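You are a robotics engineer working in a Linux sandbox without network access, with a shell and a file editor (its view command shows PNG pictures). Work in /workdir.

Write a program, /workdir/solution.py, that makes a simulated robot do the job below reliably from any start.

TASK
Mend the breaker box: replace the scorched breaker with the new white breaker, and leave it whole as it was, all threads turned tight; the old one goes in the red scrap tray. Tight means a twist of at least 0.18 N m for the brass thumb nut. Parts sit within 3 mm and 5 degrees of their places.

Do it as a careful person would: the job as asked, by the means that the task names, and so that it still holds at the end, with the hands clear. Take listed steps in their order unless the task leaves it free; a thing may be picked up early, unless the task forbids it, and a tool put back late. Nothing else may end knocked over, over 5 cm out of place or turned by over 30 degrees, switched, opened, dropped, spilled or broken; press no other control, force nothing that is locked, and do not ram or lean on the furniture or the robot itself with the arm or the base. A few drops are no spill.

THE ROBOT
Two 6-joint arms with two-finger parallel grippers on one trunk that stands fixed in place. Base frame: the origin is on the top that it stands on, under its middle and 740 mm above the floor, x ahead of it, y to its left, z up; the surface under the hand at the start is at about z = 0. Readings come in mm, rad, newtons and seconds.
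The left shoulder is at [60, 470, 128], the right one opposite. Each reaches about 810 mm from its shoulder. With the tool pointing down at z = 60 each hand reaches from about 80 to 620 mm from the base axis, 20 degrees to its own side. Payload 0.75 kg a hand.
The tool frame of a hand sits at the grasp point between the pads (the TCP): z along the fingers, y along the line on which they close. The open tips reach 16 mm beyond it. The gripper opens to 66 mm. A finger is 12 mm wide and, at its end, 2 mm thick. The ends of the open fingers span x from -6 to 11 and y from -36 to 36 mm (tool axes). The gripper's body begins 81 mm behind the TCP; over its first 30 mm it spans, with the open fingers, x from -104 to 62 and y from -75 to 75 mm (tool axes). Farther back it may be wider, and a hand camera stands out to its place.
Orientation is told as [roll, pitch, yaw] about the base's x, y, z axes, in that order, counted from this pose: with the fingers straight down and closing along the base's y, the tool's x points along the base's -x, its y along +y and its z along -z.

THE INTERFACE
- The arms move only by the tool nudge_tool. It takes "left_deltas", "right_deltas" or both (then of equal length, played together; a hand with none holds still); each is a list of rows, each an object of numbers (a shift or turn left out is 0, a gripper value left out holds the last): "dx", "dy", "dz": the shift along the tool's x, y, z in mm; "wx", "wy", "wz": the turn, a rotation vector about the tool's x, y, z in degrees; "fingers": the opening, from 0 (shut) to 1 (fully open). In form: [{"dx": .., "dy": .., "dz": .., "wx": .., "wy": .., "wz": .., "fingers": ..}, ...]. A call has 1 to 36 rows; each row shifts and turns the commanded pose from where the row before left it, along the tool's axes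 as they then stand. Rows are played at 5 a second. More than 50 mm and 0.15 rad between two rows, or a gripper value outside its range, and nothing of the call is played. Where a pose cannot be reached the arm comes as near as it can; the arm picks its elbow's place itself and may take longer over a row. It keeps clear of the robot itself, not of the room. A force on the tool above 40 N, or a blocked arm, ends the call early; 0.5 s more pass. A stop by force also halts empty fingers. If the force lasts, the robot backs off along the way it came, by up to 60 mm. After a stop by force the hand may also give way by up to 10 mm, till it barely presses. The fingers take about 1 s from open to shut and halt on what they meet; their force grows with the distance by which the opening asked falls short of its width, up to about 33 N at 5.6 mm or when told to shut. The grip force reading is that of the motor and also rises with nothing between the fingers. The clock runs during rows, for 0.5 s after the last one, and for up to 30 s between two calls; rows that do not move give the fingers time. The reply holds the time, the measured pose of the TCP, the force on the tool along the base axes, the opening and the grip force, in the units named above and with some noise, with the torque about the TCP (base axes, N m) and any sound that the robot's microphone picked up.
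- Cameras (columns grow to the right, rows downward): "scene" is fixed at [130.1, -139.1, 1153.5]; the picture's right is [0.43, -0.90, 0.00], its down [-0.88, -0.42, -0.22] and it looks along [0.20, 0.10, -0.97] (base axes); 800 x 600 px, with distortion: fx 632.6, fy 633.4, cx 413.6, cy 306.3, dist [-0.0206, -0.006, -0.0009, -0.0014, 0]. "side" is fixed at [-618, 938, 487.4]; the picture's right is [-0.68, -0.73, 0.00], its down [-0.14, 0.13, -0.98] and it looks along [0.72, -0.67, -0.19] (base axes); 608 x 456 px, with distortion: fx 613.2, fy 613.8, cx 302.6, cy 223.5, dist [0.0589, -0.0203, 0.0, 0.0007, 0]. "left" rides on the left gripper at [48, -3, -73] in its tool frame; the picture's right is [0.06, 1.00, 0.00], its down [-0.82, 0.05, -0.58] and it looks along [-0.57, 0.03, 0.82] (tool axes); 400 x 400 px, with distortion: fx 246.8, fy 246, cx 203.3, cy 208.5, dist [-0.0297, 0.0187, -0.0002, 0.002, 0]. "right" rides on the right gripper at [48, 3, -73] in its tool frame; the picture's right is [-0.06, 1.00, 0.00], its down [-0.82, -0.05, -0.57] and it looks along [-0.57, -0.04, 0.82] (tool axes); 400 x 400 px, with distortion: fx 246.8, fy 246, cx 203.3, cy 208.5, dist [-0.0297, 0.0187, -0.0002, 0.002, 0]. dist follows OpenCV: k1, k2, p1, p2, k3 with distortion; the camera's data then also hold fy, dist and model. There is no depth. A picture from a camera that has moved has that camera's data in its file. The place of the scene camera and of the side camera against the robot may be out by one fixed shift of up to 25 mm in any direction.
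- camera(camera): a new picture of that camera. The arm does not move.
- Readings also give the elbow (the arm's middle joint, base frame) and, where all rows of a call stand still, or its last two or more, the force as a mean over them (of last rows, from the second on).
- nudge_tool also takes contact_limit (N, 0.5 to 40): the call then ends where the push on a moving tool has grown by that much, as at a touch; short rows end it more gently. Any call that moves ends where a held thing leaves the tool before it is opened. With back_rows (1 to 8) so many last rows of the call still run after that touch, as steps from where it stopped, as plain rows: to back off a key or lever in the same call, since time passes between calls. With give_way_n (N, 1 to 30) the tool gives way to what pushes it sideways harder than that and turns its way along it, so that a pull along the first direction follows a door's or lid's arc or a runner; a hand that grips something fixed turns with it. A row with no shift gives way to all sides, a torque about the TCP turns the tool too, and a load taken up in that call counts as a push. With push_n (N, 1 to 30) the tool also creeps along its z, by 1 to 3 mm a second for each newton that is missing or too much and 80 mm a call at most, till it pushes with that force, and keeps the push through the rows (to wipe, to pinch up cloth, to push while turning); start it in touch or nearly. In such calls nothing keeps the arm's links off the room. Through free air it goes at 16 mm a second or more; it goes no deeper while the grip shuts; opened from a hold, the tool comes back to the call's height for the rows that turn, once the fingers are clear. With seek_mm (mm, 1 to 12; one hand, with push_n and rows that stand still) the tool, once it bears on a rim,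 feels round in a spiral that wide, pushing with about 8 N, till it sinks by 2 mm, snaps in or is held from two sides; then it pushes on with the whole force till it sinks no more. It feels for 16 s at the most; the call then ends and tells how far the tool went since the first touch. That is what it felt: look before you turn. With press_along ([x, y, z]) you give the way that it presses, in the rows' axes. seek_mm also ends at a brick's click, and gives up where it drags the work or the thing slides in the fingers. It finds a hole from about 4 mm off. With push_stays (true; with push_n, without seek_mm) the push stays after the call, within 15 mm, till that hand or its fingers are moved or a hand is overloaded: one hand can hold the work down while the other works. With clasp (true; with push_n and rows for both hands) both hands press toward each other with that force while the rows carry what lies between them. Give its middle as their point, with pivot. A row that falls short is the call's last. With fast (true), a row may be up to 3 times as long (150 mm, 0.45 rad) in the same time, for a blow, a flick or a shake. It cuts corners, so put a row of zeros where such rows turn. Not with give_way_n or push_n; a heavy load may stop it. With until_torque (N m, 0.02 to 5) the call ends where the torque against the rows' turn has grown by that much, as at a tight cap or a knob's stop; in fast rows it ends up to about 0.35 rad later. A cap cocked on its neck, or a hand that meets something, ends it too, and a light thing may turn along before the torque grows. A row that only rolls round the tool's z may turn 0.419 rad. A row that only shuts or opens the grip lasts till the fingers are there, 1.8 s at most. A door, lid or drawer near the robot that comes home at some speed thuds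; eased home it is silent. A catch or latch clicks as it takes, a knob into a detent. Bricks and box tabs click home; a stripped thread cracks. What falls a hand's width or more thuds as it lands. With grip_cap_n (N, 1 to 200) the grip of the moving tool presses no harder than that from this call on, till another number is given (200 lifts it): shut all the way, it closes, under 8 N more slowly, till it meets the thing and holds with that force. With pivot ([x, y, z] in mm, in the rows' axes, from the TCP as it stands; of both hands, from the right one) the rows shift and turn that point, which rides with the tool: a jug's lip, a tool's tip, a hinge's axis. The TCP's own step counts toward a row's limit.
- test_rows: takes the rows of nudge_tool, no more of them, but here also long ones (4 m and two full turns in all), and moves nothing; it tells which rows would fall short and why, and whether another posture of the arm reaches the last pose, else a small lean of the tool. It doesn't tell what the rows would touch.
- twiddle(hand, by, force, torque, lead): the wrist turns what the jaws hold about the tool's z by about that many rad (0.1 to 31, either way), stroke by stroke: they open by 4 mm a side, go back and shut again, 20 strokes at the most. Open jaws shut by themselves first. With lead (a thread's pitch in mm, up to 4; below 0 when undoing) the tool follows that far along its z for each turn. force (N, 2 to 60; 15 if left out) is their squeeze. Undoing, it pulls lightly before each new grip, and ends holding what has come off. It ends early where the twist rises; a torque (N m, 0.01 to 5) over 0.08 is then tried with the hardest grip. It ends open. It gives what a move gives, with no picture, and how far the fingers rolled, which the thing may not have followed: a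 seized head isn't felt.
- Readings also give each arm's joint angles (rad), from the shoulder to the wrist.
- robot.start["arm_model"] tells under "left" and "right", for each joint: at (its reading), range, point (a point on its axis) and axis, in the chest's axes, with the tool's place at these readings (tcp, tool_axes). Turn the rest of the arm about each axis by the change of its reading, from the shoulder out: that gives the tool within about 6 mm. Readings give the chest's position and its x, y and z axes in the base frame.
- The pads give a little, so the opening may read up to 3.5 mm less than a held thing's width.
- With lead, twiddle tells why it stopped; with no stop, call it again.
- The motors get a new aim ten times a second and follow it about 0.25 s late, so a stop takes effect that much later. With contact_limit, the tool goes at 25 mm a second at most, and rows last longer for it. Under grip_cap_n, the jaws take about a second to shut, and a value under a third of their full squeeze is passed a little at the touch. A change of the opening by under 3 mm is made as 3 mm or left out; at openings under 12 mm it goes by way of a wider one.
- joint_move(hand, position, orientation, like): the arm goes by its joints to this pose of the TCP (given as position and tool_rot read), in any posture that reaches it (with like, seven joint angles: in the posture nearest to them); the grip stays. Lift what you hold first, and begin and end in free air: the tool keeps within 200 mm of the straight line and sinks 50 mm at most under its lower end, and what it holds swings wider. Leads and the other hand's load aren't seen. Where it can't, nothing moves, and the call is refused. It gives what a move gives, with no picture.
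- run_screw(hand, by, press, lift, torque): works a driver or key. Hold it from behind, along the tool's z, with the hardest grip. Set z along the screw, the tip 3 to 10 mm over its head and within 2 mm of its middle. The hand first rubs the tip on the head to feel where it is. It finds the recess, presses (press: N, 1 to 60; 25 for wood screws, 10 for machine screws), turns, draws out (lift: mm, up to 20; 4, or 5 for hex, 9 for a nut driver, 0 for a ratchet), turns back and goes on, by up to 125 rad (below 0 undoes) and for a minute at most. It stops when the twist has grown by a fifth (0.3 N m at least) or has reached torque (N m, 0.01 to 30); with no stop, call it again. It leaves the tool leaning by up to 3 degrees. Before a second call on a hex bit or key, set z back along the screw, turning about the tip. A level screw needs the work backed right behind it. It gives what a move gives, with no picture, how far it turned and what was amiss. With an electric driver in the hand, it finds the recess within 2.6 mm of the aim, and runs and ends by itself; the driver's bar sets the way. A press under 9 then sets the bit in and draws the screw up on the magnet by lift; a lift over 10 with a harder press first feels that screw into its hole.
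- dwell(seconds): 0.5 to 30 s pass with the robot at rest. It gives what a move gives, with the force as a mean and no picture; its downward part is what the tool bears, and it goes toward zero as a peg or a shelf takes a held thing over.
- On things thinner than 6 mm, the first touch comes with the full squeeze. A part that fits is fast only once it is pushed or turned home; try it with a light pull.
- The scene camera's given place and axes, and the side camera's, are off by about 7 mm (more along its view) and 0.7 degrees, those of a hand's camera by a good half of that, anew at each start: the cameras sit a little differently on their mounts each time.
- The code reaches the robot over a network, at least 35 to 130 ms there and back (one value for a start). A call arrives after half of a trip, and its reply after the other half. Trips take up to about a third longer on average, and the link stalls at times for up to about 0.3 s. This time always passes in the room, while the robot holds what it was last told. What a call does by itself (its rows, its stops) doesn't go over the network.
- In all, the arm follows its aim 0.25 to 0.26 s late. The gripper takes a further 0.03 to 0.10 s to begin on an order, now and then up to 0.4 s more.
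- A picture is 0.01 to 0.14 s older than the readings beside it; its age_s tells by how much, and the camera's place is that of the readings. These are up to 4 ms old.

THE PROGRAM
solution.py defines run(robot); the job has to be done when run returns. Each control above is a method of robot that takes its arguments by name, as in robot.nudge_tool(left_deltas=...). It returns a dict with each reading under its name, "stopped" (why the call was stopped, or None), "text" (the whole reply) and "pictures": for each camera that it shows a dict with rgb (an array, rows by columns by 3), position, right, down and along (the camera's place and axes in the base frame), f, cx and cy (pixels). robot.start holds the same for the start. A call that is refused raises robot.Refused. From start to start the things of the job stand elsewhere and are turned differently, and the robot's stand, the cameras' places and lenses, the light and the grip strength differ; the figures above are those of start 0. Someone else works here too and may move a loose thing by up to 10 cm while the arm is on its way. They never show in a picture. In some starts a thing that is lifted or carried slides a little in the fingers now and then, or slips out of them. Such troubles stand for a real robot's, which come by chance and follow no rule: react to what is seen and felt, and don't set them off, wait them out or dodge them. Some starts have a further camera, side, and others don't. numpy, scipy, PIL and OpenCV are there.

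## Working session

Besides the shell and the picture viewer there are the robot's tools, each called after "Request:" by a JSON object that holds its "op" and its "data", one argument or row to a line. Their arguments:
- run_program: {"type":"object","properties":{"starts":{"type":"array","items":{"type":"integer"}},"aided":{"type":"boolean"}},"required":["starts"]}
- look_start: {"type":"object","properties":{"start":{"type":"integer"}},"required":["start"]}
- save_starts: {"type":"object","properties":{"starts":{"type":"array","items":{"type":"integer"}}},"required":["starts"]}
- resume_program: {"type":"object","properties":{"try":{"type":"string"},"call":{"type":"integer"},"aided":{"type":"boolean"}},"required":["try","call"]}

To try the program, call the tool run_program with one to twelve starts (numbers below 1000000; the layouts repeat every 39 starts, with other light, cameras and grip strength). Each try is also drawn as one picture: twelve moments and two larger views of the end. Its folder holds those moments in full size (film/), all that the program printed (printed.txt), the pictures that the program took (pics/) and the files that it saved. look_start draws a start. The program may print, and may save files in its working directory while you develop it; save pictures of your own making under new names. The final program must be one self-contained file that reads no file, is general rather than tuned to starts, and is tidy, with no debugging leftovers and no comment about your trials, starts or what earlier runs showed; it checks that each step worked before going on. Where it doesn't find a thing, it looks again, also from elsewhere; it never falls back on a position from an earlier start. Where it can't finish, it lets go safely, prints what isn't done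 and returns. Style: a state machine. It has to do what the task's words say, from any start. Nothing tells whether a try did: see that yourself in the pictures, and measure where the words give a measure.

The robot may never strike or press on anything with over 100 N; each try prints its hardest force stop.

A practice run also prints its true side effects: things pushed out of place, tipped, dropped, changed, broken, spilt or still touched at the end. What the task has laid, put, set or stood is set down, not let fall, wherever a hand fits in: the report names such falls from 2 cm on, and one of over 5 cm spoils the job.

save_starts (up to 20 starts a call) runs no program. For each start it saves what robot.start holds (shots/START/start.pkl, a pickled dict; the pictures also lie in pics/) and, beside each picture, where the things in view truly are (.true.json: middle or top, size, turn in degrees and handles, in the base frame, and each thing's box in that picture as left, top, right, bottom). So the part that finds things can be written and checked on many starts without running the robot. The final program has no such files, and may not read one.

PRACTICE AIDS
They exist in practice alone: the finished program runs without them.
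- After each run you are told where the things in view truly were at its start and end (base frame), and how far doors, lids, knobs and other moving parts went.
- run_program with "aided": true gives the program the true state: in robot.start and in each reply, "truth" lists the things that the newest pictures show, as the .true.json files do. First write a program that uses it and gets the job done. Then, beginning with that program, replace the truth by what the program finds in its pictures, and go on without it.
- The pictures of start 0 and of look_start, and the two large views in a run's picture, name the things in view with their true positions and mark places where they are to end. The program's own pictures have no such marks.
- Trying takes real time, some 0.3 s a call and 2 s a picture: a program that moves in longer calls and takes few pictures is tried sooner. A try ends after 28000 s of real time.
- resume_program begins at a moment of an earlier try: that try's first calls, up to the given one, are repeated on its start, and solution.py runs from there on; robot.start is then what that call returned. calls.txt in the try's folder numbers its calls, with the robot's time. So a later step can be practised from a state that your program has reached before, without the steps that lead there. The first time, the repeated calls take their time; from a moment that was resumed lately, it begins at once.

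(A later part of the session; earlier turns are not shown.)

```bash
cd /workdir; cat dev/job.py | sed -n 380,720p
```

```text
        return view

    def follow_load(self, view):
        """Correct how the load lies in the hand.  It may slide down at any time, but it takes a jolt to turn it."""
        hand, part, others = self.hand, self.hand.load, self.bench.scene()
        pads, drops, least = hand.pose @ pose(PADS), (0, 5, 10, 15), 30 - 10 * part.is_nut
        found = track(view, part.solid, hand.pose @ hand.grasp, SLIDE_DOUBT, 2, others, pads, drops=drops, enough=0.9 * hand.share)
        if hand.jolted or found.share < 0.9 * hand.share:
            T = hand.pose @ hand.squared_grasp()
            if part is self.bench.busbar:
                free = track_lean(view, part.solid, T, LEANING_DOUBT, 6, others, pads, BUSBAR_LEANS if hand.jolted else (), drops)
            else:
                doubt, leans = (KNOCKED_DOUBT, range(-16, 17, 8)) if hand.knocked else (GRASP_DOUBT, (0,))
                free = track(view, part.solid, T, doubt, 4, others, pads, [(0, lean, 0) for lean in leans], drops, 0.6)
            if free.count > least and free.share > found.share + (0 if hand.jolted else 0.15):
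                found = free
        if found.share > 0.45 and found.count > least:
            hand.grasp, hand.share = inv(hand.pose) @ found.pose, max(found.share, hand.share)
            hand.jolted = hand.knocked = False

    def overview(self):
        """A picture from the scene camera, with the hands out of the way."""
        self.rest()
        view = View(self.robot.camera(camera="scene")["pictures"]["scene"])
        view.camera = self.scene_fix @ view.camera
        return view

    def likely_places(self, thing):
        """Where a thing was last seen, where the scene camera shows its colour, and then all over the table."""
        bench = self.bench
        if thing.last_seen is not None:
            yield apply(thing.last_seen, thing.middle)
        view, relief = self.overview(), bench.relief(without=thing)
        for pixel in bench.patches(view, thing, bench.scene(thing))[:4]:
            yield apply(thing.borne(view, pixel, thing.lyings[0], relief), thing.middle)
        yield from lattice((200, 400), (-330, -110, 110, 330), (0,))

    def find(self, thing):
        """The pose of a thing whose place is not known; two views have to agree on it."""
        for point in self.likely_places(thing):
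            self.use(self.nearest_hand(point))
            for nearer in (0, 1, 1):
                height = 125 + thing.size.max() / 2 + 30 * (1 - nearer)
                self.hand.travel(self.viewpoint(point, height, 85 if nearer and thing.is_nut else 15))
                self.hand.open(FULL_OPENING)
                found = self.bench.detect(self.look(wide=True), thing)
                if merit(found) < 0.4 + 0.07 * nearer:
                    break
                aimed_at, point = point, apply(found.pose, thing.middle)
                if nearer and np.linalg.norm(point - aimed_at) < 30:
                    return found.pose
        raise Trouble("the %s was not found" % thing.name)

    def viewpoint(self, point, height, ahead=15):
        """A pose from which the hand at work sees a point of the table, at least so far ahead of its fingers."""
        poses = [flat(*point[:2], 0, self.hand.heading(point) + yaw) @ hand_pose(-back, 0, height, 0)
                 for back in (ahead, 85, 140) for yaw in sorted(range(-150, 151, 30), key=abs)]
        poses = [T for T in poses if math.hypot(*T[:2, 3]) > 200]
        return next((T for lean in (0, 20) for T in poses if self.hand.reaches(T, lean)), self.hand.pose)

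    def spot(self, thing, view, needed=True):
        """Correct the place of a loose thing; it counts as lost if it is needed and not there."""
        others, reach = self.bench.scene(thing) + self.hand.carried, 25 if needed else 5
        if thing is self.bench.busbar:
            found = track_lean(view, thing.solid, thing.place, spread(3, (2, 8, 3)), reach, others,
                               thing.place @ pose(thing.middle), BUSBAR_LEANS if thing.last_seen is not None else ())
        else:
            yaws = (-8, 0, 8) if thing.last_seen is None else (-8, 0, 8, 180)
            tilt = 1 if (thing.is_nut or thing is self.bench.tray) and tilt_of(thing.place) < 25 else 4
            found = track(view, thing.solid, thing.place, spread((6, 6, 3), (tilt, tilt, 6)), reach, others,
                          pose(apply(thing.place, thing.middle)), [(0, 0, yaw) for yaw in yaws])
        if found.share > 0.45 and found.count > 22:
            thing.place = found.pose
        elif needed:
            thing.lose(thing.place)
            raise Trouble("the %s is not where it was" % thing.name)

    def confirm(self, part):
        """See that a part stays as it was left."""
        self.spot(part, self.look())
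        self.bench.note(part, part.place)

    def check_tray(self):
        bench = self.bench
        self.use(self.nearest_hand(bench.tray.place[:3, 3]))
        self.hand.travel(self.viewpoint(bench.tray.place[:3, 3], 190))
        self.hand.open(FULL_OPENING)
        view, bench.old.done = self.look(wide=True), False
        for thing in (bench.tray, bench.old):
            self.spot(thing, view)
            bench.note(thing, thing.place)

    def measure(self, part):
        """Correct how high a part sits over its home."""
        bench, view = self.bench, self.look(needed=True)
        found = track(view, part.solid, bench.pose_of(part), spread((0.5, 0.5, 3), 0.3), 5, bench.scene(part), enough=0.6)
        if found.share < 0.4:
            part.lose(bench.pose_of(part))
            raise Trouble("the %s is not in its place" % part.name)
        part.seat = raised(part.home, (inv(bench.box @ part.home) @ found.pose)[2, 3])

    # ---- planning ----

    def nearest_hand(self, point):
        return min(self.hands.values(), key=lambda hand: hand.distance(point))

    def own_hand(self, part):
        return self.nearest_hand((self.bench.box @ part.home)[:3, 3])

    def plan_grip(self, part):
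        """The hand, the grip and the opening with which to take a part."""
        if part.seat is not None:
            grip = next(g for g in part.grips if g.lean == part.lean and abs(wrap(hand_yaw(g.pose) - part.yaw)) < 1)
            return self.own_hand(part), grip, NUT_OPENING if part.is_nut else grip.width + 14
        best = self.best_grip(part, part.place)
        if best is None:
            part.lose(part.place)
            raise Trouble("the %s cannot be gripped as it lies" % part.name)
        part.place = best.place
        return best.hand, best.grip, best.opening

    def best_grip(self, part, lies):
        """The best way to take a part that lies so, or None."""
        own, options = self.own_hand(part), []
        bare, close, wide = (self.bench.relief(margin, part) for margin in (0, 2, 8))
        sunk = np.clip(bare.at(apply(lies, [part.middle]))[0] - apply(lies, part.corners)[:, 2].min(), 0, 12)
        for place, (grip, effort) in itertools.product(part.alike(lies), zip(part.grips, part.efforts)):
            goal = raised(place, sunk) @ grip.pose
            if hand_tilt(goal) > 50 or abs(goal[2, 1]) > 0.4:
                continue
            for spare, relief, room, penalty in ((14, wide, 1, 0), (14, close, 1, 6), (7, close, 1, 14), (7, bare, -GRAZE, 40)):
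                points = hand_points(grip.width + spare)
                if min(relief.room(apply(backed(goal, back), points)) for back in (0, 15, 30, 45)) > room:
                    for hand in self.hands.values():
                        cost = effort + penalty + 0.3 * hand_tilt(goal) + 40 * abs(goal[2, 1]) + 30 * (hand is not own)
                        cost += 0.03 * abs(wrap(hand_yaw(goal) - hand.heading(goal[:3, 3])))
                        options.append((cost, goal, Hold(hand, grip, grip.width + spare, place, effort)))
                    break
        for _, goal, hold in sorted(options, key=lambda option: option[0]):
            if hold.hand.reaches(goal, most=6) and hold.hand.reaches(backed(goal, 60), most=16):
                return hold
        return None

    def plan_spot(self, part):
        """The pose in which to set the load down: upright if the grip allows, else so that the next grip is a better one."""
        hand, near = self.hand, self.bench.relief(2 if part is self.bench.busbar else 8)
        to_tray = part is self.bench.old and not self.bench.tray.lost
        points, second_best = hand_points(hand.grip.width + 14), None

        def feasible(spot):
            goal = spot @ inv(hand.grasp)
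            return ((to_tray or 270 < self.own_hand(part).distance(goal[:3, 3]) < 545) and hand_tilt(goal) < 54
                    and near.room(apply(goal, points)) > -GRAZE and hand.reaches(goal) and hand.reaches(raised(goal, 60), 10))

        for spots in self.tray_spots(part) if to_tray else self.parking_spots(part):
            for spot in itertools.islice(filter(feasible, spots), 40):
                if to_tray or tilt_of(spot) < 20:
                    return spot
                following = self.best_grip(part, spot)
                if following is not None and following.effort < 35 + tilt_of(spot):
                    return spot
                second_best = spot if second_best is None else second_best
        if second_best is None:
            self.bench.strangers, part.misses = [], 0
            raise Trouble("there is no room for the %s" % part.name)
        return second_best

    def tray_spots(self, part):
        """For each way that the load can lie, its poses in the tray."""
        hand, tray = self.hand, self.bench.tray.place
        for lying in part.lyings_from(hand.grasp):
            yaw = yaw_of(hand.pose @ hand.grasp @ inv(lying)) - yaw_of(tray)
            yield [tray @ flat(0, 0, TRAY_FLOOR, yaw + change) @ lying for change in sorted(range(-180, 180, 30), key=abs)]

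    def parking_spots(self, part):
        """For each way that the load can lie, its poses on bare ground.  The busbar stands only if it leans on the board."""
        bench, hand, bare = self.bench, self.hand, self.bench.relief()
        if part is bench.busbar:
            places = sorted(range(-350, 351, 10), key=lambda y: abs(y - part.parking[1]))
            for tilt, yaw in ((6, 0), (3, 0), (1, 0), *itertools.product((15, 24, 34), (0, 180))):
                lying = turned(y=tilt) @ turned(z=yaw)
                spots = (bench.box @ pose((BOARD_FRONT - EDGE_GAP - 0.2 * tilt, y, 0)) @ lying for y in places)
                yield (spot for spot in spots if bare.is_level(apply(spot, part.shell) - 28 * bench.box[:3, 0], 10))
        for lying in part.lyings_from(hand.grasp):
            if part is not bench.busbar or tilt_of(lying) > 40:
                yaw = yaw_of(hand.pose @ hand.grasp @ inv(lying))
                spots = (flat(*point, yaw + change) @ lying for point, change in bench.free_spots(apply(bench.box, part.parking)))
                yield (spot for spot in spots if all(bare.is_level(apply(spot, part.shell), margin) for margin in part.margins))

    # ---- handling ----

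    def use(self, hand):
        if hand is not self.hand:
            self.rest()
            self.hand = hand

    def rest(self):
        goal = hand_pose(310, math.copysign(440, self.hand.arm.shoulder[1]), 290, 0)
        if apart(self.hand.pose, goal)[0] > 40:
            self.hand.travel(goal, rest=1)

    def touch_down(self, spot):
        hand = self.hand
        hand.settle(raised(spot, 20) @ inv(hand.grasp), 1.5, 3.5, 1.5, hand.grasp[:3, 3])
        hand.move(raised(spot, 8) @ inv(hand.grasp), step=4, free=False)
        for _ in range(4):
            height = hand.pose[2, 3]
            hand.push(2, rows=10)
            if hand.pose[2, 3] > height - 13:
                return
        raise Trouble("the %s does not come to rest" % hand.load.name)

    def pull(self, height):
        """Lift the load, more briskly if a catch holds it; tells whether it came, and goes back if not."""
        hand, start = self.hand, self.hand.pose
        for step in (3,) if hand.load.catch is None else (3, 12, 24):
            hand.move(hand.reach(raised(start, height), hand.angles)[0], step=step, free=False)
            rise = hand.pose[2, 3] - start[2, 3]
            if not hand.holds() or rise > (height - 6 if -hand.force[2] > STUCK else 5):
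                return True
            hand.move(start, step=3, free=False)
        hand.call(hand.relax_rows())
        return False

    def press(self, slack):
        """Push harder and harder till no more than so many catches are slack, and ease off; tells whether that came."""
        hand, start = self.hand, self.hand.pose
        for force in (10, 16, 23, 30):
            if self.slack_catches > slack:
                hand.push(force)
                if np.linalg.norm((hand.pose - start)[:2, 3]) > SKID:
                    raise Trouble("the %s hand skids" % hand.side)
        hand.push(1)
        return self.slack_catches <= slack

    def let_go(self, part, relax=True):
        """Open and draw back."""
        hand = self.hand
        if not hand.holds():
            raise Trouble("the %s has slipped out" % part.name)
        part.place, part.last_seen = hand.pose @ hand.grasp, None
        if relax:
            hand.call(hand.relax_rows())
        hand.open(NUT_OPENING if part.is_nut else hand.grip.width + 14)
        hand.move(hand.reach(backed(hand.pose, 30), hand.angles)[0], step=6, rest=1)

    def over_home(self, height):
        """The pose of the hand that holds its load so high over its home."""
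        return raised(self.bench.box @ self.hand.load.home, height) @ inv(self.hand.grasp)

    def load_height(self):
        return (inv(self.bench.box @ self.hand.load.home) @ self.hand.pose @ self.hand.grasp)[2, 3]

    def sink(self):
        """Lower the load toward its home in short steps, keeping it in line; tells whether it got down."""
        hand, stalls, lead, looked = self.hand, 0, np.zeros(3), self.load_height()
        floor = 10 if hand.load.is_nut else 4
        while stalls < 4 and not (stalls and hand.force[2] > 8) and self.load_height() > floor + 1:
            if self.load_height() < looked - 28:
                self.look()
                looked = self.load_height()
            height = self.load_height()
            off = hand.miss(self.over_home(height), hand.grasp[:3, 3])[:3]
            lead = np.clip(0.85 * lead + 0.7 * (off - np.clip(off, -0.9, 0.9)), -4, 4)
            hand.adjust(pose(lead) @ self.over_home(max(height - 4, floor - 1) - 2 * stalls), spread((0.5, 0.5, 1.2), 0.5),
                        hand.grasp[:3, 3], free=False)
            stalls = stalls + 1 if self.load_height() > height - 0.8 else 0
        return self.load_height() < floor + 2.5

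    def over_nut(self, nut, height, yaw=None):
        """The pose of the hand on the axis of a nut; its roll stays as it is unless a yaw is given."""
        yaw = hand_yaw(inv(self.bench.box) @ self.hand.pose) if yaw is None else yaw
        return self.bench.pose_of(nut) @ hand_pose(0, 0, height, yaw)

    def go_to_nut(self, nut):
        self.use(self.own_hand(nut))
        hand = self.hand
        hand.travel(self.over_nut(nut, 80, nut.yaw), rest=1)
        hand.open(NUT_OPENING)
        self.look(wide=True, needed=True)
        hand.move(self.over_nut(nut, 46, nut.yaw), step=15)
        self.measure(nut)
        hand.settle(self.over_nut(nut, 42), 0.8, 4)
        hand.move(self.over_nut(nut, 23), step=5)
        hand.settle(self.over_nut(nut, 22.5) @ pose((0.7, 0, 0)), 1.0, 1.5, 1.2)

    def release_nut(self, nut):
        """Open, roll to where the camera faces the breakers, and measure the nut."""
        hand = self.hand
        hand.open(NUT_OPENING)
        self.roll_round(nut, wrap(hand.wrist + hand_yaw(inv(self.bench.box) @ hand.pose) - nut.yaw))
        self.measure(nut)

    def leave_nut(self, nut):
        hand = self.hand
        hand.open(NUT_OPENING)
        hand.move(backed(hand.pose, 24), step=6)
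        hand.move(self.over_nut(nut, 46, nut.yaw), rest=1)
        self.measure(nut)

    def roll_round(self, nut, wrist):
        """Roll the open hand round a nut, between it and the breakers, to an angle of the wrist."""
        hand = self.hand
        if apart(hand.pose, self.over_nut(nut, 21.5))[0] > 7:
            raise Trouble("the hand has come off the %s" % nut.name)
        rows = hand.relax_rows() + [hand.fingers_row(NUT_OPENING)] + hand.roll_rows(wrist - hand.wrist)
        if hand.call(rows, until_torque=0.3):
            raise Trouble("the fingers do not pass round the %s" % nut.name)

    def grip_nut(self, nut, wrist, force, offset=pose()):
        hand = self.hand
        self.roll_round(nut, wrist)
        hand.settle(self.over_nut(nut, 21.5) @ offset, 1.0, 1.5, 1.2)
        hand.shut(force)
        if abs(hand.width - 24.5) > 3:
            raise Trouble("the grip on the %s is not right" % nut.name)

    def stroke(self, nut, degrees, force):
        """Grip a nut and turn it clockwise."""
        self.grip_nut(nut, -degrees / 2, force)
        if self.hand.call(self.hand.roll_rows(degrees)):
            raise Trouble("the %s does not turn freely" % nut.name)
        nut.seat = raised(nut.home, np.clip(nut.height - degrees / 360, 0, THREAD_LENGTH))

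    def turn_until(self, twist, steps, readings):
        """Turn the held nut by these steps, till the mean of the last readings reaches a twist; tells whether it did."""
        hand, felt = self.hand, [0.0] * readings
        for step in steps:
            hand.call(hand.roll_rows(step) + [STILL] * 2)
            felt.append(hand.twist)
            if np.mean(felt[-readings:]) > twist:
                return True
        return False


def run(robot):
    job = Job(robot)
    state = job.choose
    while state is not None:
        state = job.step(state)
```

```bash
cd /workdir; cat dev/hand.py
```

```text
# --------------------------------------------------------------------------
# Moving: a hand with soft joints whose readings are corrected by its camera.
# --------------------------------------------------------------------------
FULL_OPENING = 66.0
FINGER_EDGES = (((8.4, 1.9, 15.9), (13.4, 12.7, -8.8), 14),      # outline of one finger; y from its pad
                ((8.4, -0.1, 15.9), (-1.4, -0.1, 15.9), 6),
                ((-1.4, -0.1, 15.9), (-22.1, 5.7, -40.8), 22))
FINGER_HULL = np.array([(9.6, -1, 17), (-3, -1, 17), (-28, 6, -50), (-28, 60, -50), (19, 60, -50), (19, 28, -32)])
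HAND_BODY = lattice(np.linspace(-104, 62, 12), np.linspace(-75, 75, 11), (-74, -111))    # with a margin
MOUNTS = {"left": pose((48, -3, -73), turn((-0.4902, -0.4611, 1.4598))),
          "right": pose((48, 3, -73), turn((-0.4691, -0.4983, 1.5745)))}
JOINTS = [0, 1, 3, 4, 5, 6]
JOINT_PLAY = np.radians([0.15, 0.8, 0.55, 0.14, 0.3, 0.2])       # how far a joint trails its aim, at first guess
JOINT_JERK = np.radians([0.05, 0.14, 0.12, 0.07, 0.12, 0.14])    # scatter of a step that goes on the same way
JOINT_STILL = np.radians([0.015, 0.03, 0.03, 0.05, 0.04, 0.08])  # smaller steps are left out
JOINT_PACE = np.array([0.06, 0.06, 0.08, 0.12, 0.12, 0.13])      # rad a row through free air
ELBOW_ROOM = 30.0                                                # how far an elbow may stand out beyond its shoulder
CRUISE = 106.0                                                   # nothing on the table is this tall
SLIDE = 15.0                                                     # how far a load may slide down in the fingers
BLOCKED = 27.0                                                   # N, more than the joints' friction makes
STILL = {"dx": 0.0}


class Trouble(Exception):
    """A step did not work."""


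def hand_points(opening):
    """Points on the fingers and the body of a hand, in its tool frame."""
    tip, root = lattice((-3, 3, 9), (0, 3), (16,)), lattice((-40, -8, 25), (0, 42), (-80,))
    finger = np.linspace(tip, root, 25).reshape(-1, 3) + (0, opening / 2, 0)
    return np.vstack([finger, finger * (1, -1, 1), HAND_BODY])


class Kinematics:
    def __init__(self, start, side):
        model, chest = start["arm_model"][side], pose(start["chest position"], np.array(start["chest axes"]).T)
        self.at, self.range = np.array(model["at"])[JOINTS], np.array(model["range"])[JOINTS]
        self.points = apply(chest, model["point"])[JOINTS]
        self.axes = unit(np.array(model["axis"])[JOINTS] @ chest[:3, :3].T)
        self.tool = chest @ pose(model["tcp"], Rotation.from_matrix(np.array(model["tool_axes"]).T).as_matrix())
        self.shoulder = self.points[1]
        self.mirror = np.sign(self.axes[0, 2])                   # the sense of the first and the last joint

    def forward(self, angles):
        """The tool's pose, its slope by each joint, and the elbow's place."""
        T, axes, points = np.eye(4), [], []
        for axis, point, spin in zip(self.axes, self.points, turn(self.axes * (angles - self.at)[:, None])):
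            axes.append(T[:3, :3] @ axis)
            points.append(apply(T, point))
            T = T @ pose(point - spin @ point, spin)
        T = T @ self.tool
        return T, np.hstack([np.cross(axes, T[:3, 3] - np.array(points)), axes]).T, points[2]

    def inverse(self, goal, angles):
        """Joint angles near the given ones for a tool pose, or None."""
        for _ in range(40):
            T, slope, _ = self.forward(angles)
            miss = np.r_[goal[:3, 3] - T[:3, 3], turn_vector(goal[:3, :3] @ T[:3, :3].T)]
            if np.abs(miss / spread(0.01, 0.002)).max() < 1:
                return angles
            step = np.linalg.lstsq(slope, miss, rcond=None)[0]
            angles = angles + step * min(1.0, 0.35 / np.abs(step).max())
        return None

    def allows(self, angles, margin=0.09, elbow_room=ELBOW_ROOM):
        return (angles is not None and (np.minimum(angles - self.range[:, 0], self.range[:, 1] - angles) > margin).all()
                and abs(self.forward(angles)[2][1]) < abs(self.shoulder[1]) + elbow_room)


class Hand:
    def __init__(self, robot, side):
        self.robot, self.side = robot, side
        self.arm = Kinematics(robot.start, side)
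        self.mount = MOUNTS[side]
        self.shift, self.tilt = np.zeros(3), np.eye(3)       # true pose against the read one
        self.width_offset = 0.0
        self.play = JOINT_PLAY.copy()                        # by this much a moving joint trails its aim
        self.lag_doubt = np.array([np.diag([play, 0.3 * play]) ** 2 for play in JOINT_PLAY])    # of each aim and play
        self.going = np.zeros(6)                             # the way each joint went last; 0 amid its play
        self.load, self.grip, self.grasp = None, None, None  # the part held, how, and its pose in the tool frame
        self.share = 0.0                                     # of that part's edges, the most that a picture has shown
        self.jolted, self.knocked = False, False             # whether it may have turned since, a little or a lot
        self.pops, self.snaps = 0, 0                         # catches heard to open and to shut
        self.read(robot.start)
        self.aim = self.angles.copy()

    def read(self, reply):
        self.reply = reply
        axes = Rotation.from_euler("xyz", reply[self.side + "_tool_rot"]).as_matrix() @ TOOL_DOWN
        self.reading = pose(reply[self.side + "_position"], axes)
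        rounded = np.array(reply[self.side + "_joint angles"])[JOINTS]
        exact = self.arm.inverse(self.reading, rounded)
        self.angles = rounded if exact is None else exact
        self.width = reply[self.side + "_grip_width"] + self.width_offset
        self.force = np.array(reply[self.side + "_contact_force"])
        self.twist = reply[self.side + "_wrist_torque"][2]

    @property
    def pose(self):
        return self.as_true(self.reading)

    @property
    def wrist(self):
        """The roll of the wrist in degrees, clockwise as seen from above."""
        return self.arm.mirror * math.degrees(self.angles[5])

    @property
    def carried(self):
        return [] if self.load is None else [(self.load.solid, self.pose @ self.grasp)]

    def holds(self):
        return abs(self.width + 1.5 - self.grip.width) < 4

    def slip(self):
        """The twist about the pads by which the load lies otherwise than its grip was planned."""
        return to_twist(pose(-PADS) @ self.grasp @ self.grip.pose @ pose(PADS))

    def squared_grasp(self):
        """The grasp as the pads force it to be: its slide along them and its turn about their axis are all that is kept."""
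        return pose(PADS) @ from_twist(self.slip() * (1, 0, 1, 0, 1, 0)) @ pose(-PADS) @ inv(self.grip.pose)

    def as_true(self, T):
        return pose(T[:3, 3] + self.shift, self.tilt @ T[:3, :3])

    def as_read(self, T):
        return pose(T[:3, 3] - self.shift, self.tilt.T @ T[:3, :3])

    def correct(self, true_pose):
        self.shift = true_pose[:3, 3] - self.reading[:3, 3]
        self.tilt = turn(turn_vector(true_pose[:3, :3] @ self.reading[:3, :3].T))

    # ---- planning ----

    def distance(self, point):
        return np.linalg.norm((point - self.arm.shoulder)[:2])

    def heading(self, point):
        return math.degrees(math.atan2(*(point - self.arm.shoulder)[1::-1]))

    def posture(self, goal, near=None):
        """The joint angles with the elbow up that give a true pose, or None."""
        goal = self.as_read(goal)
        if near is None:
            heading = self.heading(goal[:3, 3])
            swing, roll = self.arm.mirror * np.radians((heading, wrap(heading - hand_yaw(goal))))
            near = np.array([swing, 0.3, 1.5, 0.0, 1.35, roll])
        angles = self.arm.inverse(goal, near)
        return angles if self.arm.allows(angles) else None

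    def reach(self, goal, near=None, most=30):
        """The goal with the fingers leant, from or toward the shoulder, as little as the arm asks, and its posture."""
        axis = np.cross(unit((goal[:3, 3] - self.arm.shoulder) * (1, 1, 0)), (0, 0, 1))
        for lean in np.radians(sorted(range(-most, most + 1, 2), key=abs)):
            leant = swung(goal, goal[:3, 3], lean * axis)
            angles = self.posture(leant, near)
            if angles is not None and angles[2] > 0.4:
                return leant, angles
        raise Trouble("the %s hand cannot reach %s" % (self.side, goal[:3, 3].round()))

    def reaches(self, goal, most=0):
        try:
            return self.reach(goal, most=most) is not None
        except Trouble:
            return False

    def way_to(self, goal, step, angle_step=5.5):
        """Joint angles along the straight way to a true pose, turning round the side that the wrist allows."""
        goal, start = self.as_read(goal), self.reading
        spin = turn_vector(goal[:3, :3] @ start[:3, :3].T)
        line = goal[:3, 3] - start[:3, 3]
        size = np.linalg.norm(spin)
        for spin in (spin, spin * (1 - 2 * math.pi / size)) if size > 0.5 else (spin,):
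            count = max(1, math.ceil(np.linalg.norm(line) / step), math.ceil(np.degrees(np.linalg.norm(spin)) / angle_step))
            way = [self.angles]
            for part in np.arange(1, count + 1) / count:
                way.append(self.arm.inverse(pose(start[:3, 3] + part * line, turn(part * spin) @ start[:3, :3]), way[-1]))
                if not self.arm.allows(way[-1], 0.03, ELBOW_ROOM + 15):
                    break
            else:
                return way[1:]
        return None

    # ---- moving ----

    def call(self, rows, **options):
        """Play rows; returns why they stopped early, or None."""
        self.read(self.robot.nudge_tool(**{self.side + "_deltas": rows}, **options))
        heard = self.reply.get("heard") or ""
        self.pops, self.snaps = self.pops + heard.count("pop"), self.snaps + heard.count("snap")
        stop = self.reply["stopped"] or next((key for key in self.reply if "out of reach" in key), None)
        if stop:
            self.aim, self.going = self.angles.copy(), np.zeros(6)
        return stop

    def rows_to(self, aim):
        def rows_for(change):
            twist = to_twist(change)
            if np.linalg.norm(twist[:3]) > 48 or np.linalg.norm(twist[3:]) > 0.145:
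                half = from_twist(twist / 2)
                return rows_for(half) + rows_for(inv(half) @ change)
            return [dict(zip(("dx", "dy", "dz", "wx", "wy", "wz"), np.r_[twist[:3], np.degrees(twist[3:])].tolist()))]

        before, self.aim = self.aim, aim
        return rows_for(inv(self.arm.forward(before)[0]) @ self.arm.forward(aim)[0])

    def follow(self, way, rest=0, free=True, **options):
        """Pass through joint angles, each joint's aim leading by its play."""
        if way is None:
            raise Trouble("the %s hand cannot reach its goal" % self.side)
        before, at, going, rows = self.angles, self.angles, np.zeros(6), []
        for angles in way:
            moving = np.abs(angles - at) > JOINT_STILL
            going, at = np.where(moving, np.sign(angles - at), going), np.where(moving, angles, at)
            rows += self.rows_to(np.where(moving, angles + going * self.play, self.aim))
        self.going = np.where(going == 0, self.going, going)
        rows += [STILL] * rest
        for first in range(0, len(rows), 36):
            stop = self.call(rows[first:first + 36], **options)
            if stop:
                raise Trouble("the %s hand was stopped: %s" % (self.side, stop))
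        if free:
            self.learn_play(going, self.angles - before)

    def learn_play(self, going, gone):
        """A Kalman step on the aim, which is never read, and the play of each joint that was told to go."""
        self.lag_doubt[:, 0, 0] += ((0.1 + 2.5 * np.abs(gone).max()) * JOINT_PLAY) ** 2
        self.lag_doubt[:, 1, 1] += (0.04 * JOINT_PLAY) ** 2
        for j in np.flatnonzero(going):
            way, doubt = going[j], self.lag_doubt[j]
            surprise = self.aim[j] - self.angles[j] - way * self.play[j]
            if -0.003 < gone[j] * way < JOINT_STILL[j]:
                surprise = way * max(way * surprise + JOINT_JERK[j], 0.0)
            linked = doubt @ (1, way)
            gain = linked / (linked @ (1, way) + JOINT_JERK[j] ** 2)
            self.aim[j] -= gain[0] * surprise
            self.play[j] = np.clip(self.play[j] + gain[1] * surprise, 0.4 * JOINT_PLAY[j], 1.8 * JOINT_PLAY[j])
            doubt -= np.outer(gain, linked)

    def move(self, goal, step=30.0, **options):
        """Go straight to a true pose."""
        self.follow(self.way_to(goal, step), **options)

    def travel(self, goal, **options):
        """Rise, and go over all things on the table to a goal or to above it, all joints turning evenly."""
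        points = hand_points(self.width)
        if self.load is not None:
            points = np.vstack([points, apply(self.grasp, self.load.shell) + (0, 0, SLIDE)])

        def lack(T):
            return max(0.0, CRUISE - apply(T, points)[:, 2].min())

        for tries in itertools.count():
            if lack(self.pose) < 5:
                break
            if tries > 3:
                raise Trouble("the %s hand does not rise" % self.side)
            heights = np.arange(lack(self.pose) + 2, 0, -20)[::-1]
            self.follow([self.reach(raised(self.pose, height), self.angles)[1] for height in heights])
        way, end = [], self.reach(raised(goal, lack(goal)))[1]
        for angles in np.linspace(self.angles, end, math.ceil(np.abs((end - self.angles) / JOINT_PACE).max()) + 2)[1:]:
            T = self.as_true(self.arm.forward(angles)[0])
            way.append(self.reach(raised(T, lack(T)), angles)[1] if lack(T) > 2 else angles)
        self.follow(way, **options)

    def miss(self, goal, point=(0, 0, 0)):
        """The twist that would bring a point of the tool to where the goal has it."""
        now = self.pose
        return np.r_[apply(goal, point) - apply(now, point), turn_vector(goal[:3, :3] @ now[:3, :3].T)]

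    def adjust(self, goal, limits, point=(0, 0, 0), **options):
        """One small move toward a goal, by those joints that bring more than they scatter."""
        slope = self.arm.forward(self.angles)[1]
        slope[:3] += np.cross(slope[3:].T, self.pose[:3, :3] @ point).T
        slope, miss = slope / limits[:, None], self.miss(goal, point) / limits

        def plan(used):
            step = np.linalg.lstsq(slope * used, miss, rcond=1e-7)[0] * used
            scatter = np.where(step * self.going > 0, JOINT_JERK, JOINT_JERK + 0.15 * JOINT_PLAY) * used
            return ((miss - slope @ step) ** 2).sum() + ((slope * scatter) ** 2).sum(), step

        step = min(map(plan, np.array(list(itertools.product((0, 1), repeat=6)))[1:]), key=lambda each: each[0])[1]
        self.follow([self.angles + step * min(1.0, 0.12 / np.abs(step).max())], **options)

    def settle(self, goal, across=1.0, height=2.0, angle=0.8, point=(0, 0, 0)):
        """Adjust until the hand is within these limits of the goal; they widen if that takes long."""
        limits = spread((across, across, height), angle)
        for tries in range(16):
            miss = self.miss(goal, point) / limits
            if max(np.hypot(*miss[:2]), abs(miss[2]), np.linalg.norm(miss[3:])) <= 1 + 0.012 * tries ** 2:
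                return
            if np.linalg.norm(self.force) > BLOCKED:
                break
            self.adjust(goal, limits, point)
        raise Trouble("the %s hand does not get to its goal" % self.side)

    def push(self, force, way=(0, 0, -1), rows=8, **options):
        """Creep along a way in the base frame till the hand pushes so hard; the aim then leads by 7 mm and 1 more a newton."""
        if not self.call([STILL] * rows, push_n=force, press_along=(way @ self.pose[:3, :3]).tolist(), **options):
            aim = self.arm.forward(self.aim)[0]
            crept = np.multiply(way, 7 + force - (aim - self.reading)[:3, 3] @ way)
            self.aim, self.going = self.arm.inverse(pose(crept) @ aim, self.aim), np.zeros(6)
            self.lag_doubt[:, 0, 0] += (0.5 * JOINT_PLAY) ** 2

    def fingers_row(self, opening):
        return {"fingers": opening / FULL_OPENING}

    def roll_rows(self, degrees, step=23.5):
        """Rows that turn the wrist alone; above 0 is clockwise as seen from above."""
        count = max(1, math.ceil(abs(degrees) / step))
        self.aim[5] += self.arm.mirror * math.radians(degrees)
        self.going[5] = self.arm.mirror * np.sign(degrees)
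        return [{"wz": degrees / count}] * count

    def relax_rows(self):
        """Rows that take the strain off the joints, so that a jolt moves none of them."""
        self.going = np.zeros(6)
        return self.rows_to(self.angles.copy())

    def open(self, opening):
        self.load = None
        self.call([self.fingers_row(min(opening, FULL_OPENING)), STILL])

    def shut(self, force):
        self.call(self.relax_rows() + [self.fingers_row(0), STILL], grip_cap_n=force)

    # ---- its camera ----

    def look(self):
        view = View(self.robot.camera(camera=self.side)["pictures"][self.side], self.pose @ self.mount)
        finger = FINGER_HULL + (0, self.width / 2, 0)
        view.free[view.shadow([apply(self.pose, finger * (1, side, 1)) for side in (-1, 1)])] = 0
        return view

    def find_camera(self):
        """Fit the camera's place on the hand to the outline of the fingers at three openings; tells whether it fits."""
        shots = []
        for opening in (18.0, 42.0, FULL_OPENING):
            self.open(opening)
            self.call([STILL])
            shots.append((View(self.robot.camera(camera=self.side)["pictures"][self.side]), self.width - self.width_offset))
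        parts = [np.linspace(0.15, 0.9, count)[:, None] for *_, count in FINGER_EDGES]
        line = np.vstack([np.add(a, part * np.subtract(b, a)) for (a, b, _), part in zip(FINGER_EDGES, parts)])
        along = np.vstack([np.tile(unit(np.subtract(b, a)), (count, 1)) for a, b, count in FINGER_EDGES])

        def both(points, width=0.0):
            return np.vstack([(points + (0, width / 2, 0)) * (1, side, 1) for side in (-1, 1)])

        def outline(view, width, v):
            view.camera = pose(v[:3] + MOUNTS[self.side][:3, 3], turn(v[3:6]) @ MOUNTS[self.side][:3, :3])
            pixels, normals = view.normals(both(line, width + v[6]), both(along))
            inside = view.project(both(np.tile((-3.0, 10.0, -10.0), (len(line), 1)), width))
            return pixels, normals * np.sign(((pixels - inside) * normals).sum(1, keepdims=True))

        def misses(v):
            return np.concatenate([((outline(*shot, v)[0] - found) * normals).sum(1)
                                   for shot, (found, normals) in zip(shots, edges)])

        doubt, v = np.r_[spread(4.0, 0.25), 0.4], np.zeros(7)
        grid = np.stack(np.meshgrid(*[np.arange(-15, 15.1, 1.5)] * 3), -1).reshape(-1, 1, 3)
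        score = 0.0
        for view, width in shots:
            normals = outline(view, width, v)[1]
            pixels = view.project((both(line, width) - grid).reshape(-1, 3)).reshape(len(grid), -1, 2)
            rise = view.colours_at(pixels + 4 * normals).max(2) - view.colours_at(pixels - 4 * normals).max(2)
            score = score + np.clip(rise, -20, 60).sum(1)
        v[:3] = grid[score.argmax(), 0]
        for reach in (7, 4, 2):
            edges = []
            for view, width in shots:
                pixels, normals = outline(view, width, v)
                offsets, steps = view.steps(pixels, normals, reach)[:2]
                rise = np.maximum(steps.mean(2), 0)
                weight = rise ** 4 * (np.abs(offsets - offsets[rise.argmax(1), None]) < 2.1) + 1e-9
                edges.append((pixels + normals * ((weight @ offsets) / weight.sum(1))[:, None], normals))
            v = least_squares(lambda v: np.r_[np.arcsinh(misses(v) / 0.4), 0.5 * v / doubt], v, x_scale=doubt).x
        if (np.abs(misses(v)) < 0.7).mean() < 0.7:
            return False
        outline(*shots[0], v)
        self.mount, self.width_offset = shots[0][0].camera, v[6]
        return True
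```

```bash
cd /workdir; time python3 tmp/p2.py left,new,scorched 12 2>&1 | tail -50
```

```text
left 90 at [310  88  12] yaw -67: l-96 >96(h0 y22 6s) l-88 >90(h1 y22 10s) l-88 >90(h1 y22 12s) l-88 >90(h1 y22 10s) l-88 >90(h1 y22 10s) LOOP
left 90 at [301 132  12] yaw -14: l-60 >90(h30 y76 6s) l-60 >90(h30 y76 5s) l-60 >90(h30 y76 6s) l-60 >90(h30 y76 6s) l-60 >90(h30 y76 5s) LOOP
left 90 at [297  98  12] yaw -123: l-92 >90(h1 y-33 10s) l-88 >88(h0 y-63 7s) l92 >90(h1 y116 0s) l-60 >90(h30 y-63 4s) l-60 >90(h30 y-63 6s) LOOP
left 90 at [406 -86  12] yaw -117: the left thumb nut cannot be gripped as it lies
left 180 at [306 179  12] yaw -141: l-140 >90(h50 y68 0s) l-60 >90(h30 y68 10s) l-60 >90(h30 y68 7s) l-60 >90(h30 y68 4s) l-60 >90(h30 y68 4s) LOOP
left 180 at [318 152  12] yaw 168: l-140 >90(h50 y78 0s) l-60 >90(h30 y78 5s) l-60 >90(h30 y78 4s) l-60 >90(h30 y78 5s) l-60 >90(h30 y78 4s) LOOP
new 90 at [ 256 -197   12] yaw 121: r-92 >89(h1 y121 0s) r60 >89(h30 y151 10s) r60 >89(h30 y151 10s) r60 >89(h30 y151 9s) r60 >89(h30 y151 10s) LOOP
new 90 at [449   3  12] yaw -75: r92 >89(h1 y-75 0s) r60 >89(h30 y-75 11s) r56 >89(h34 y-75 12s) r56 >89(h34 y-75 11s) r56 >89(h34 y-75 11s) LOOP
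new 90 at [ 430 -231   12] yaw 71: r92 >89(h2 y70 0s) r60 >89(h30 y70 12s) r60 >89(h30 y70 13s) r60 >89(h30 y70 12s) r60 >89(h30 y70 12s) LOOP
new 90 at [ 423 -195   12] yaw 147: r-92 >89(h1 y146 1s) r60 >89(h30 y176 12s) r56 >89(h34 y176 11s) r56 >89(h34 y176 11s) r56 >89(h34 y176 12s) LOOP
new 90 at [ 271 -261   12] yaw 144: r-88 >89(h1 y173 4s) r56 >89(h34 y173 12s) r56 >89(h34 y173 10s) r56 >89(h34 y173 10s) r56 >89(h34 y173 12s) LOOP
new 90 at [ 453 -208   12] yaw 95: r92 >89(h2 y95 5s) r92 >89(h2 y95 5s) r92 >89(h2 y95 5s) r92 >89(h2 y95 7s) r92 >89(h2 y95 5s) LOOP
new 90 at [ 261 -259   12] yaw 46: r60 >89(h30 y46 11s) r60 >89(h30 y46 11s) r60 >89(h30 y46 11s) r60 >89(h30 y46 9s) r60 >89(h30 y46 11s) LOOP
new 90 at [ 300 -271   12] yaw -126: r-88 >89(h2 y-125 0s) r60 >89(h30 y-125 10s) r60 >89(h30 y-125 10s) r60 >89(h30 y-125 11s) r60 >89(h30 y-125 11s) LOOP
new 90 at [ 246 -223   12] yaw 19: r60 >89(h30 y19 9s) r60 >89(h30 y19 11s) r60 >89(h30 y19 10s) r60 >89(h30 y19 12s) r60 >89(h30 y19 12s) LOOP
new 90 at [ 414 -188   12] yaw -122: r92 >89(h1 y-121 0s) r60 >89(h30 y-121 11s) r60 >89(h30 y-121 12s) r60 >89(h30 y-121 11s) r60 >89(h30 y-121 11s) LOOP
scorched 90 at [449   3  12] yaw -75: l92 there is no room for the scorched breaker
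scorched 90 at [456 -62  12] yaw -70: l48 there is no room for the scorched breaker
('left', 0) 000000000000
('left', 1) 011101001011
('left', 2) 888212912113
('left', 3) 222282282222
('new', 0) 000000000000
('new', 1) 888181882822
('new', 2) 132828221118
('new', 3) 111111111121
('new', 4) 111111111111
('scorched', 0) 000000000000
('scorched', 1) 000000000000
('scorched', 2) 090000000000
('scorched', 3) 000000000000
('scorched', 4) 090000000000
real	8m3.658s
user	15m46.558s
sys	0m4.152s
```

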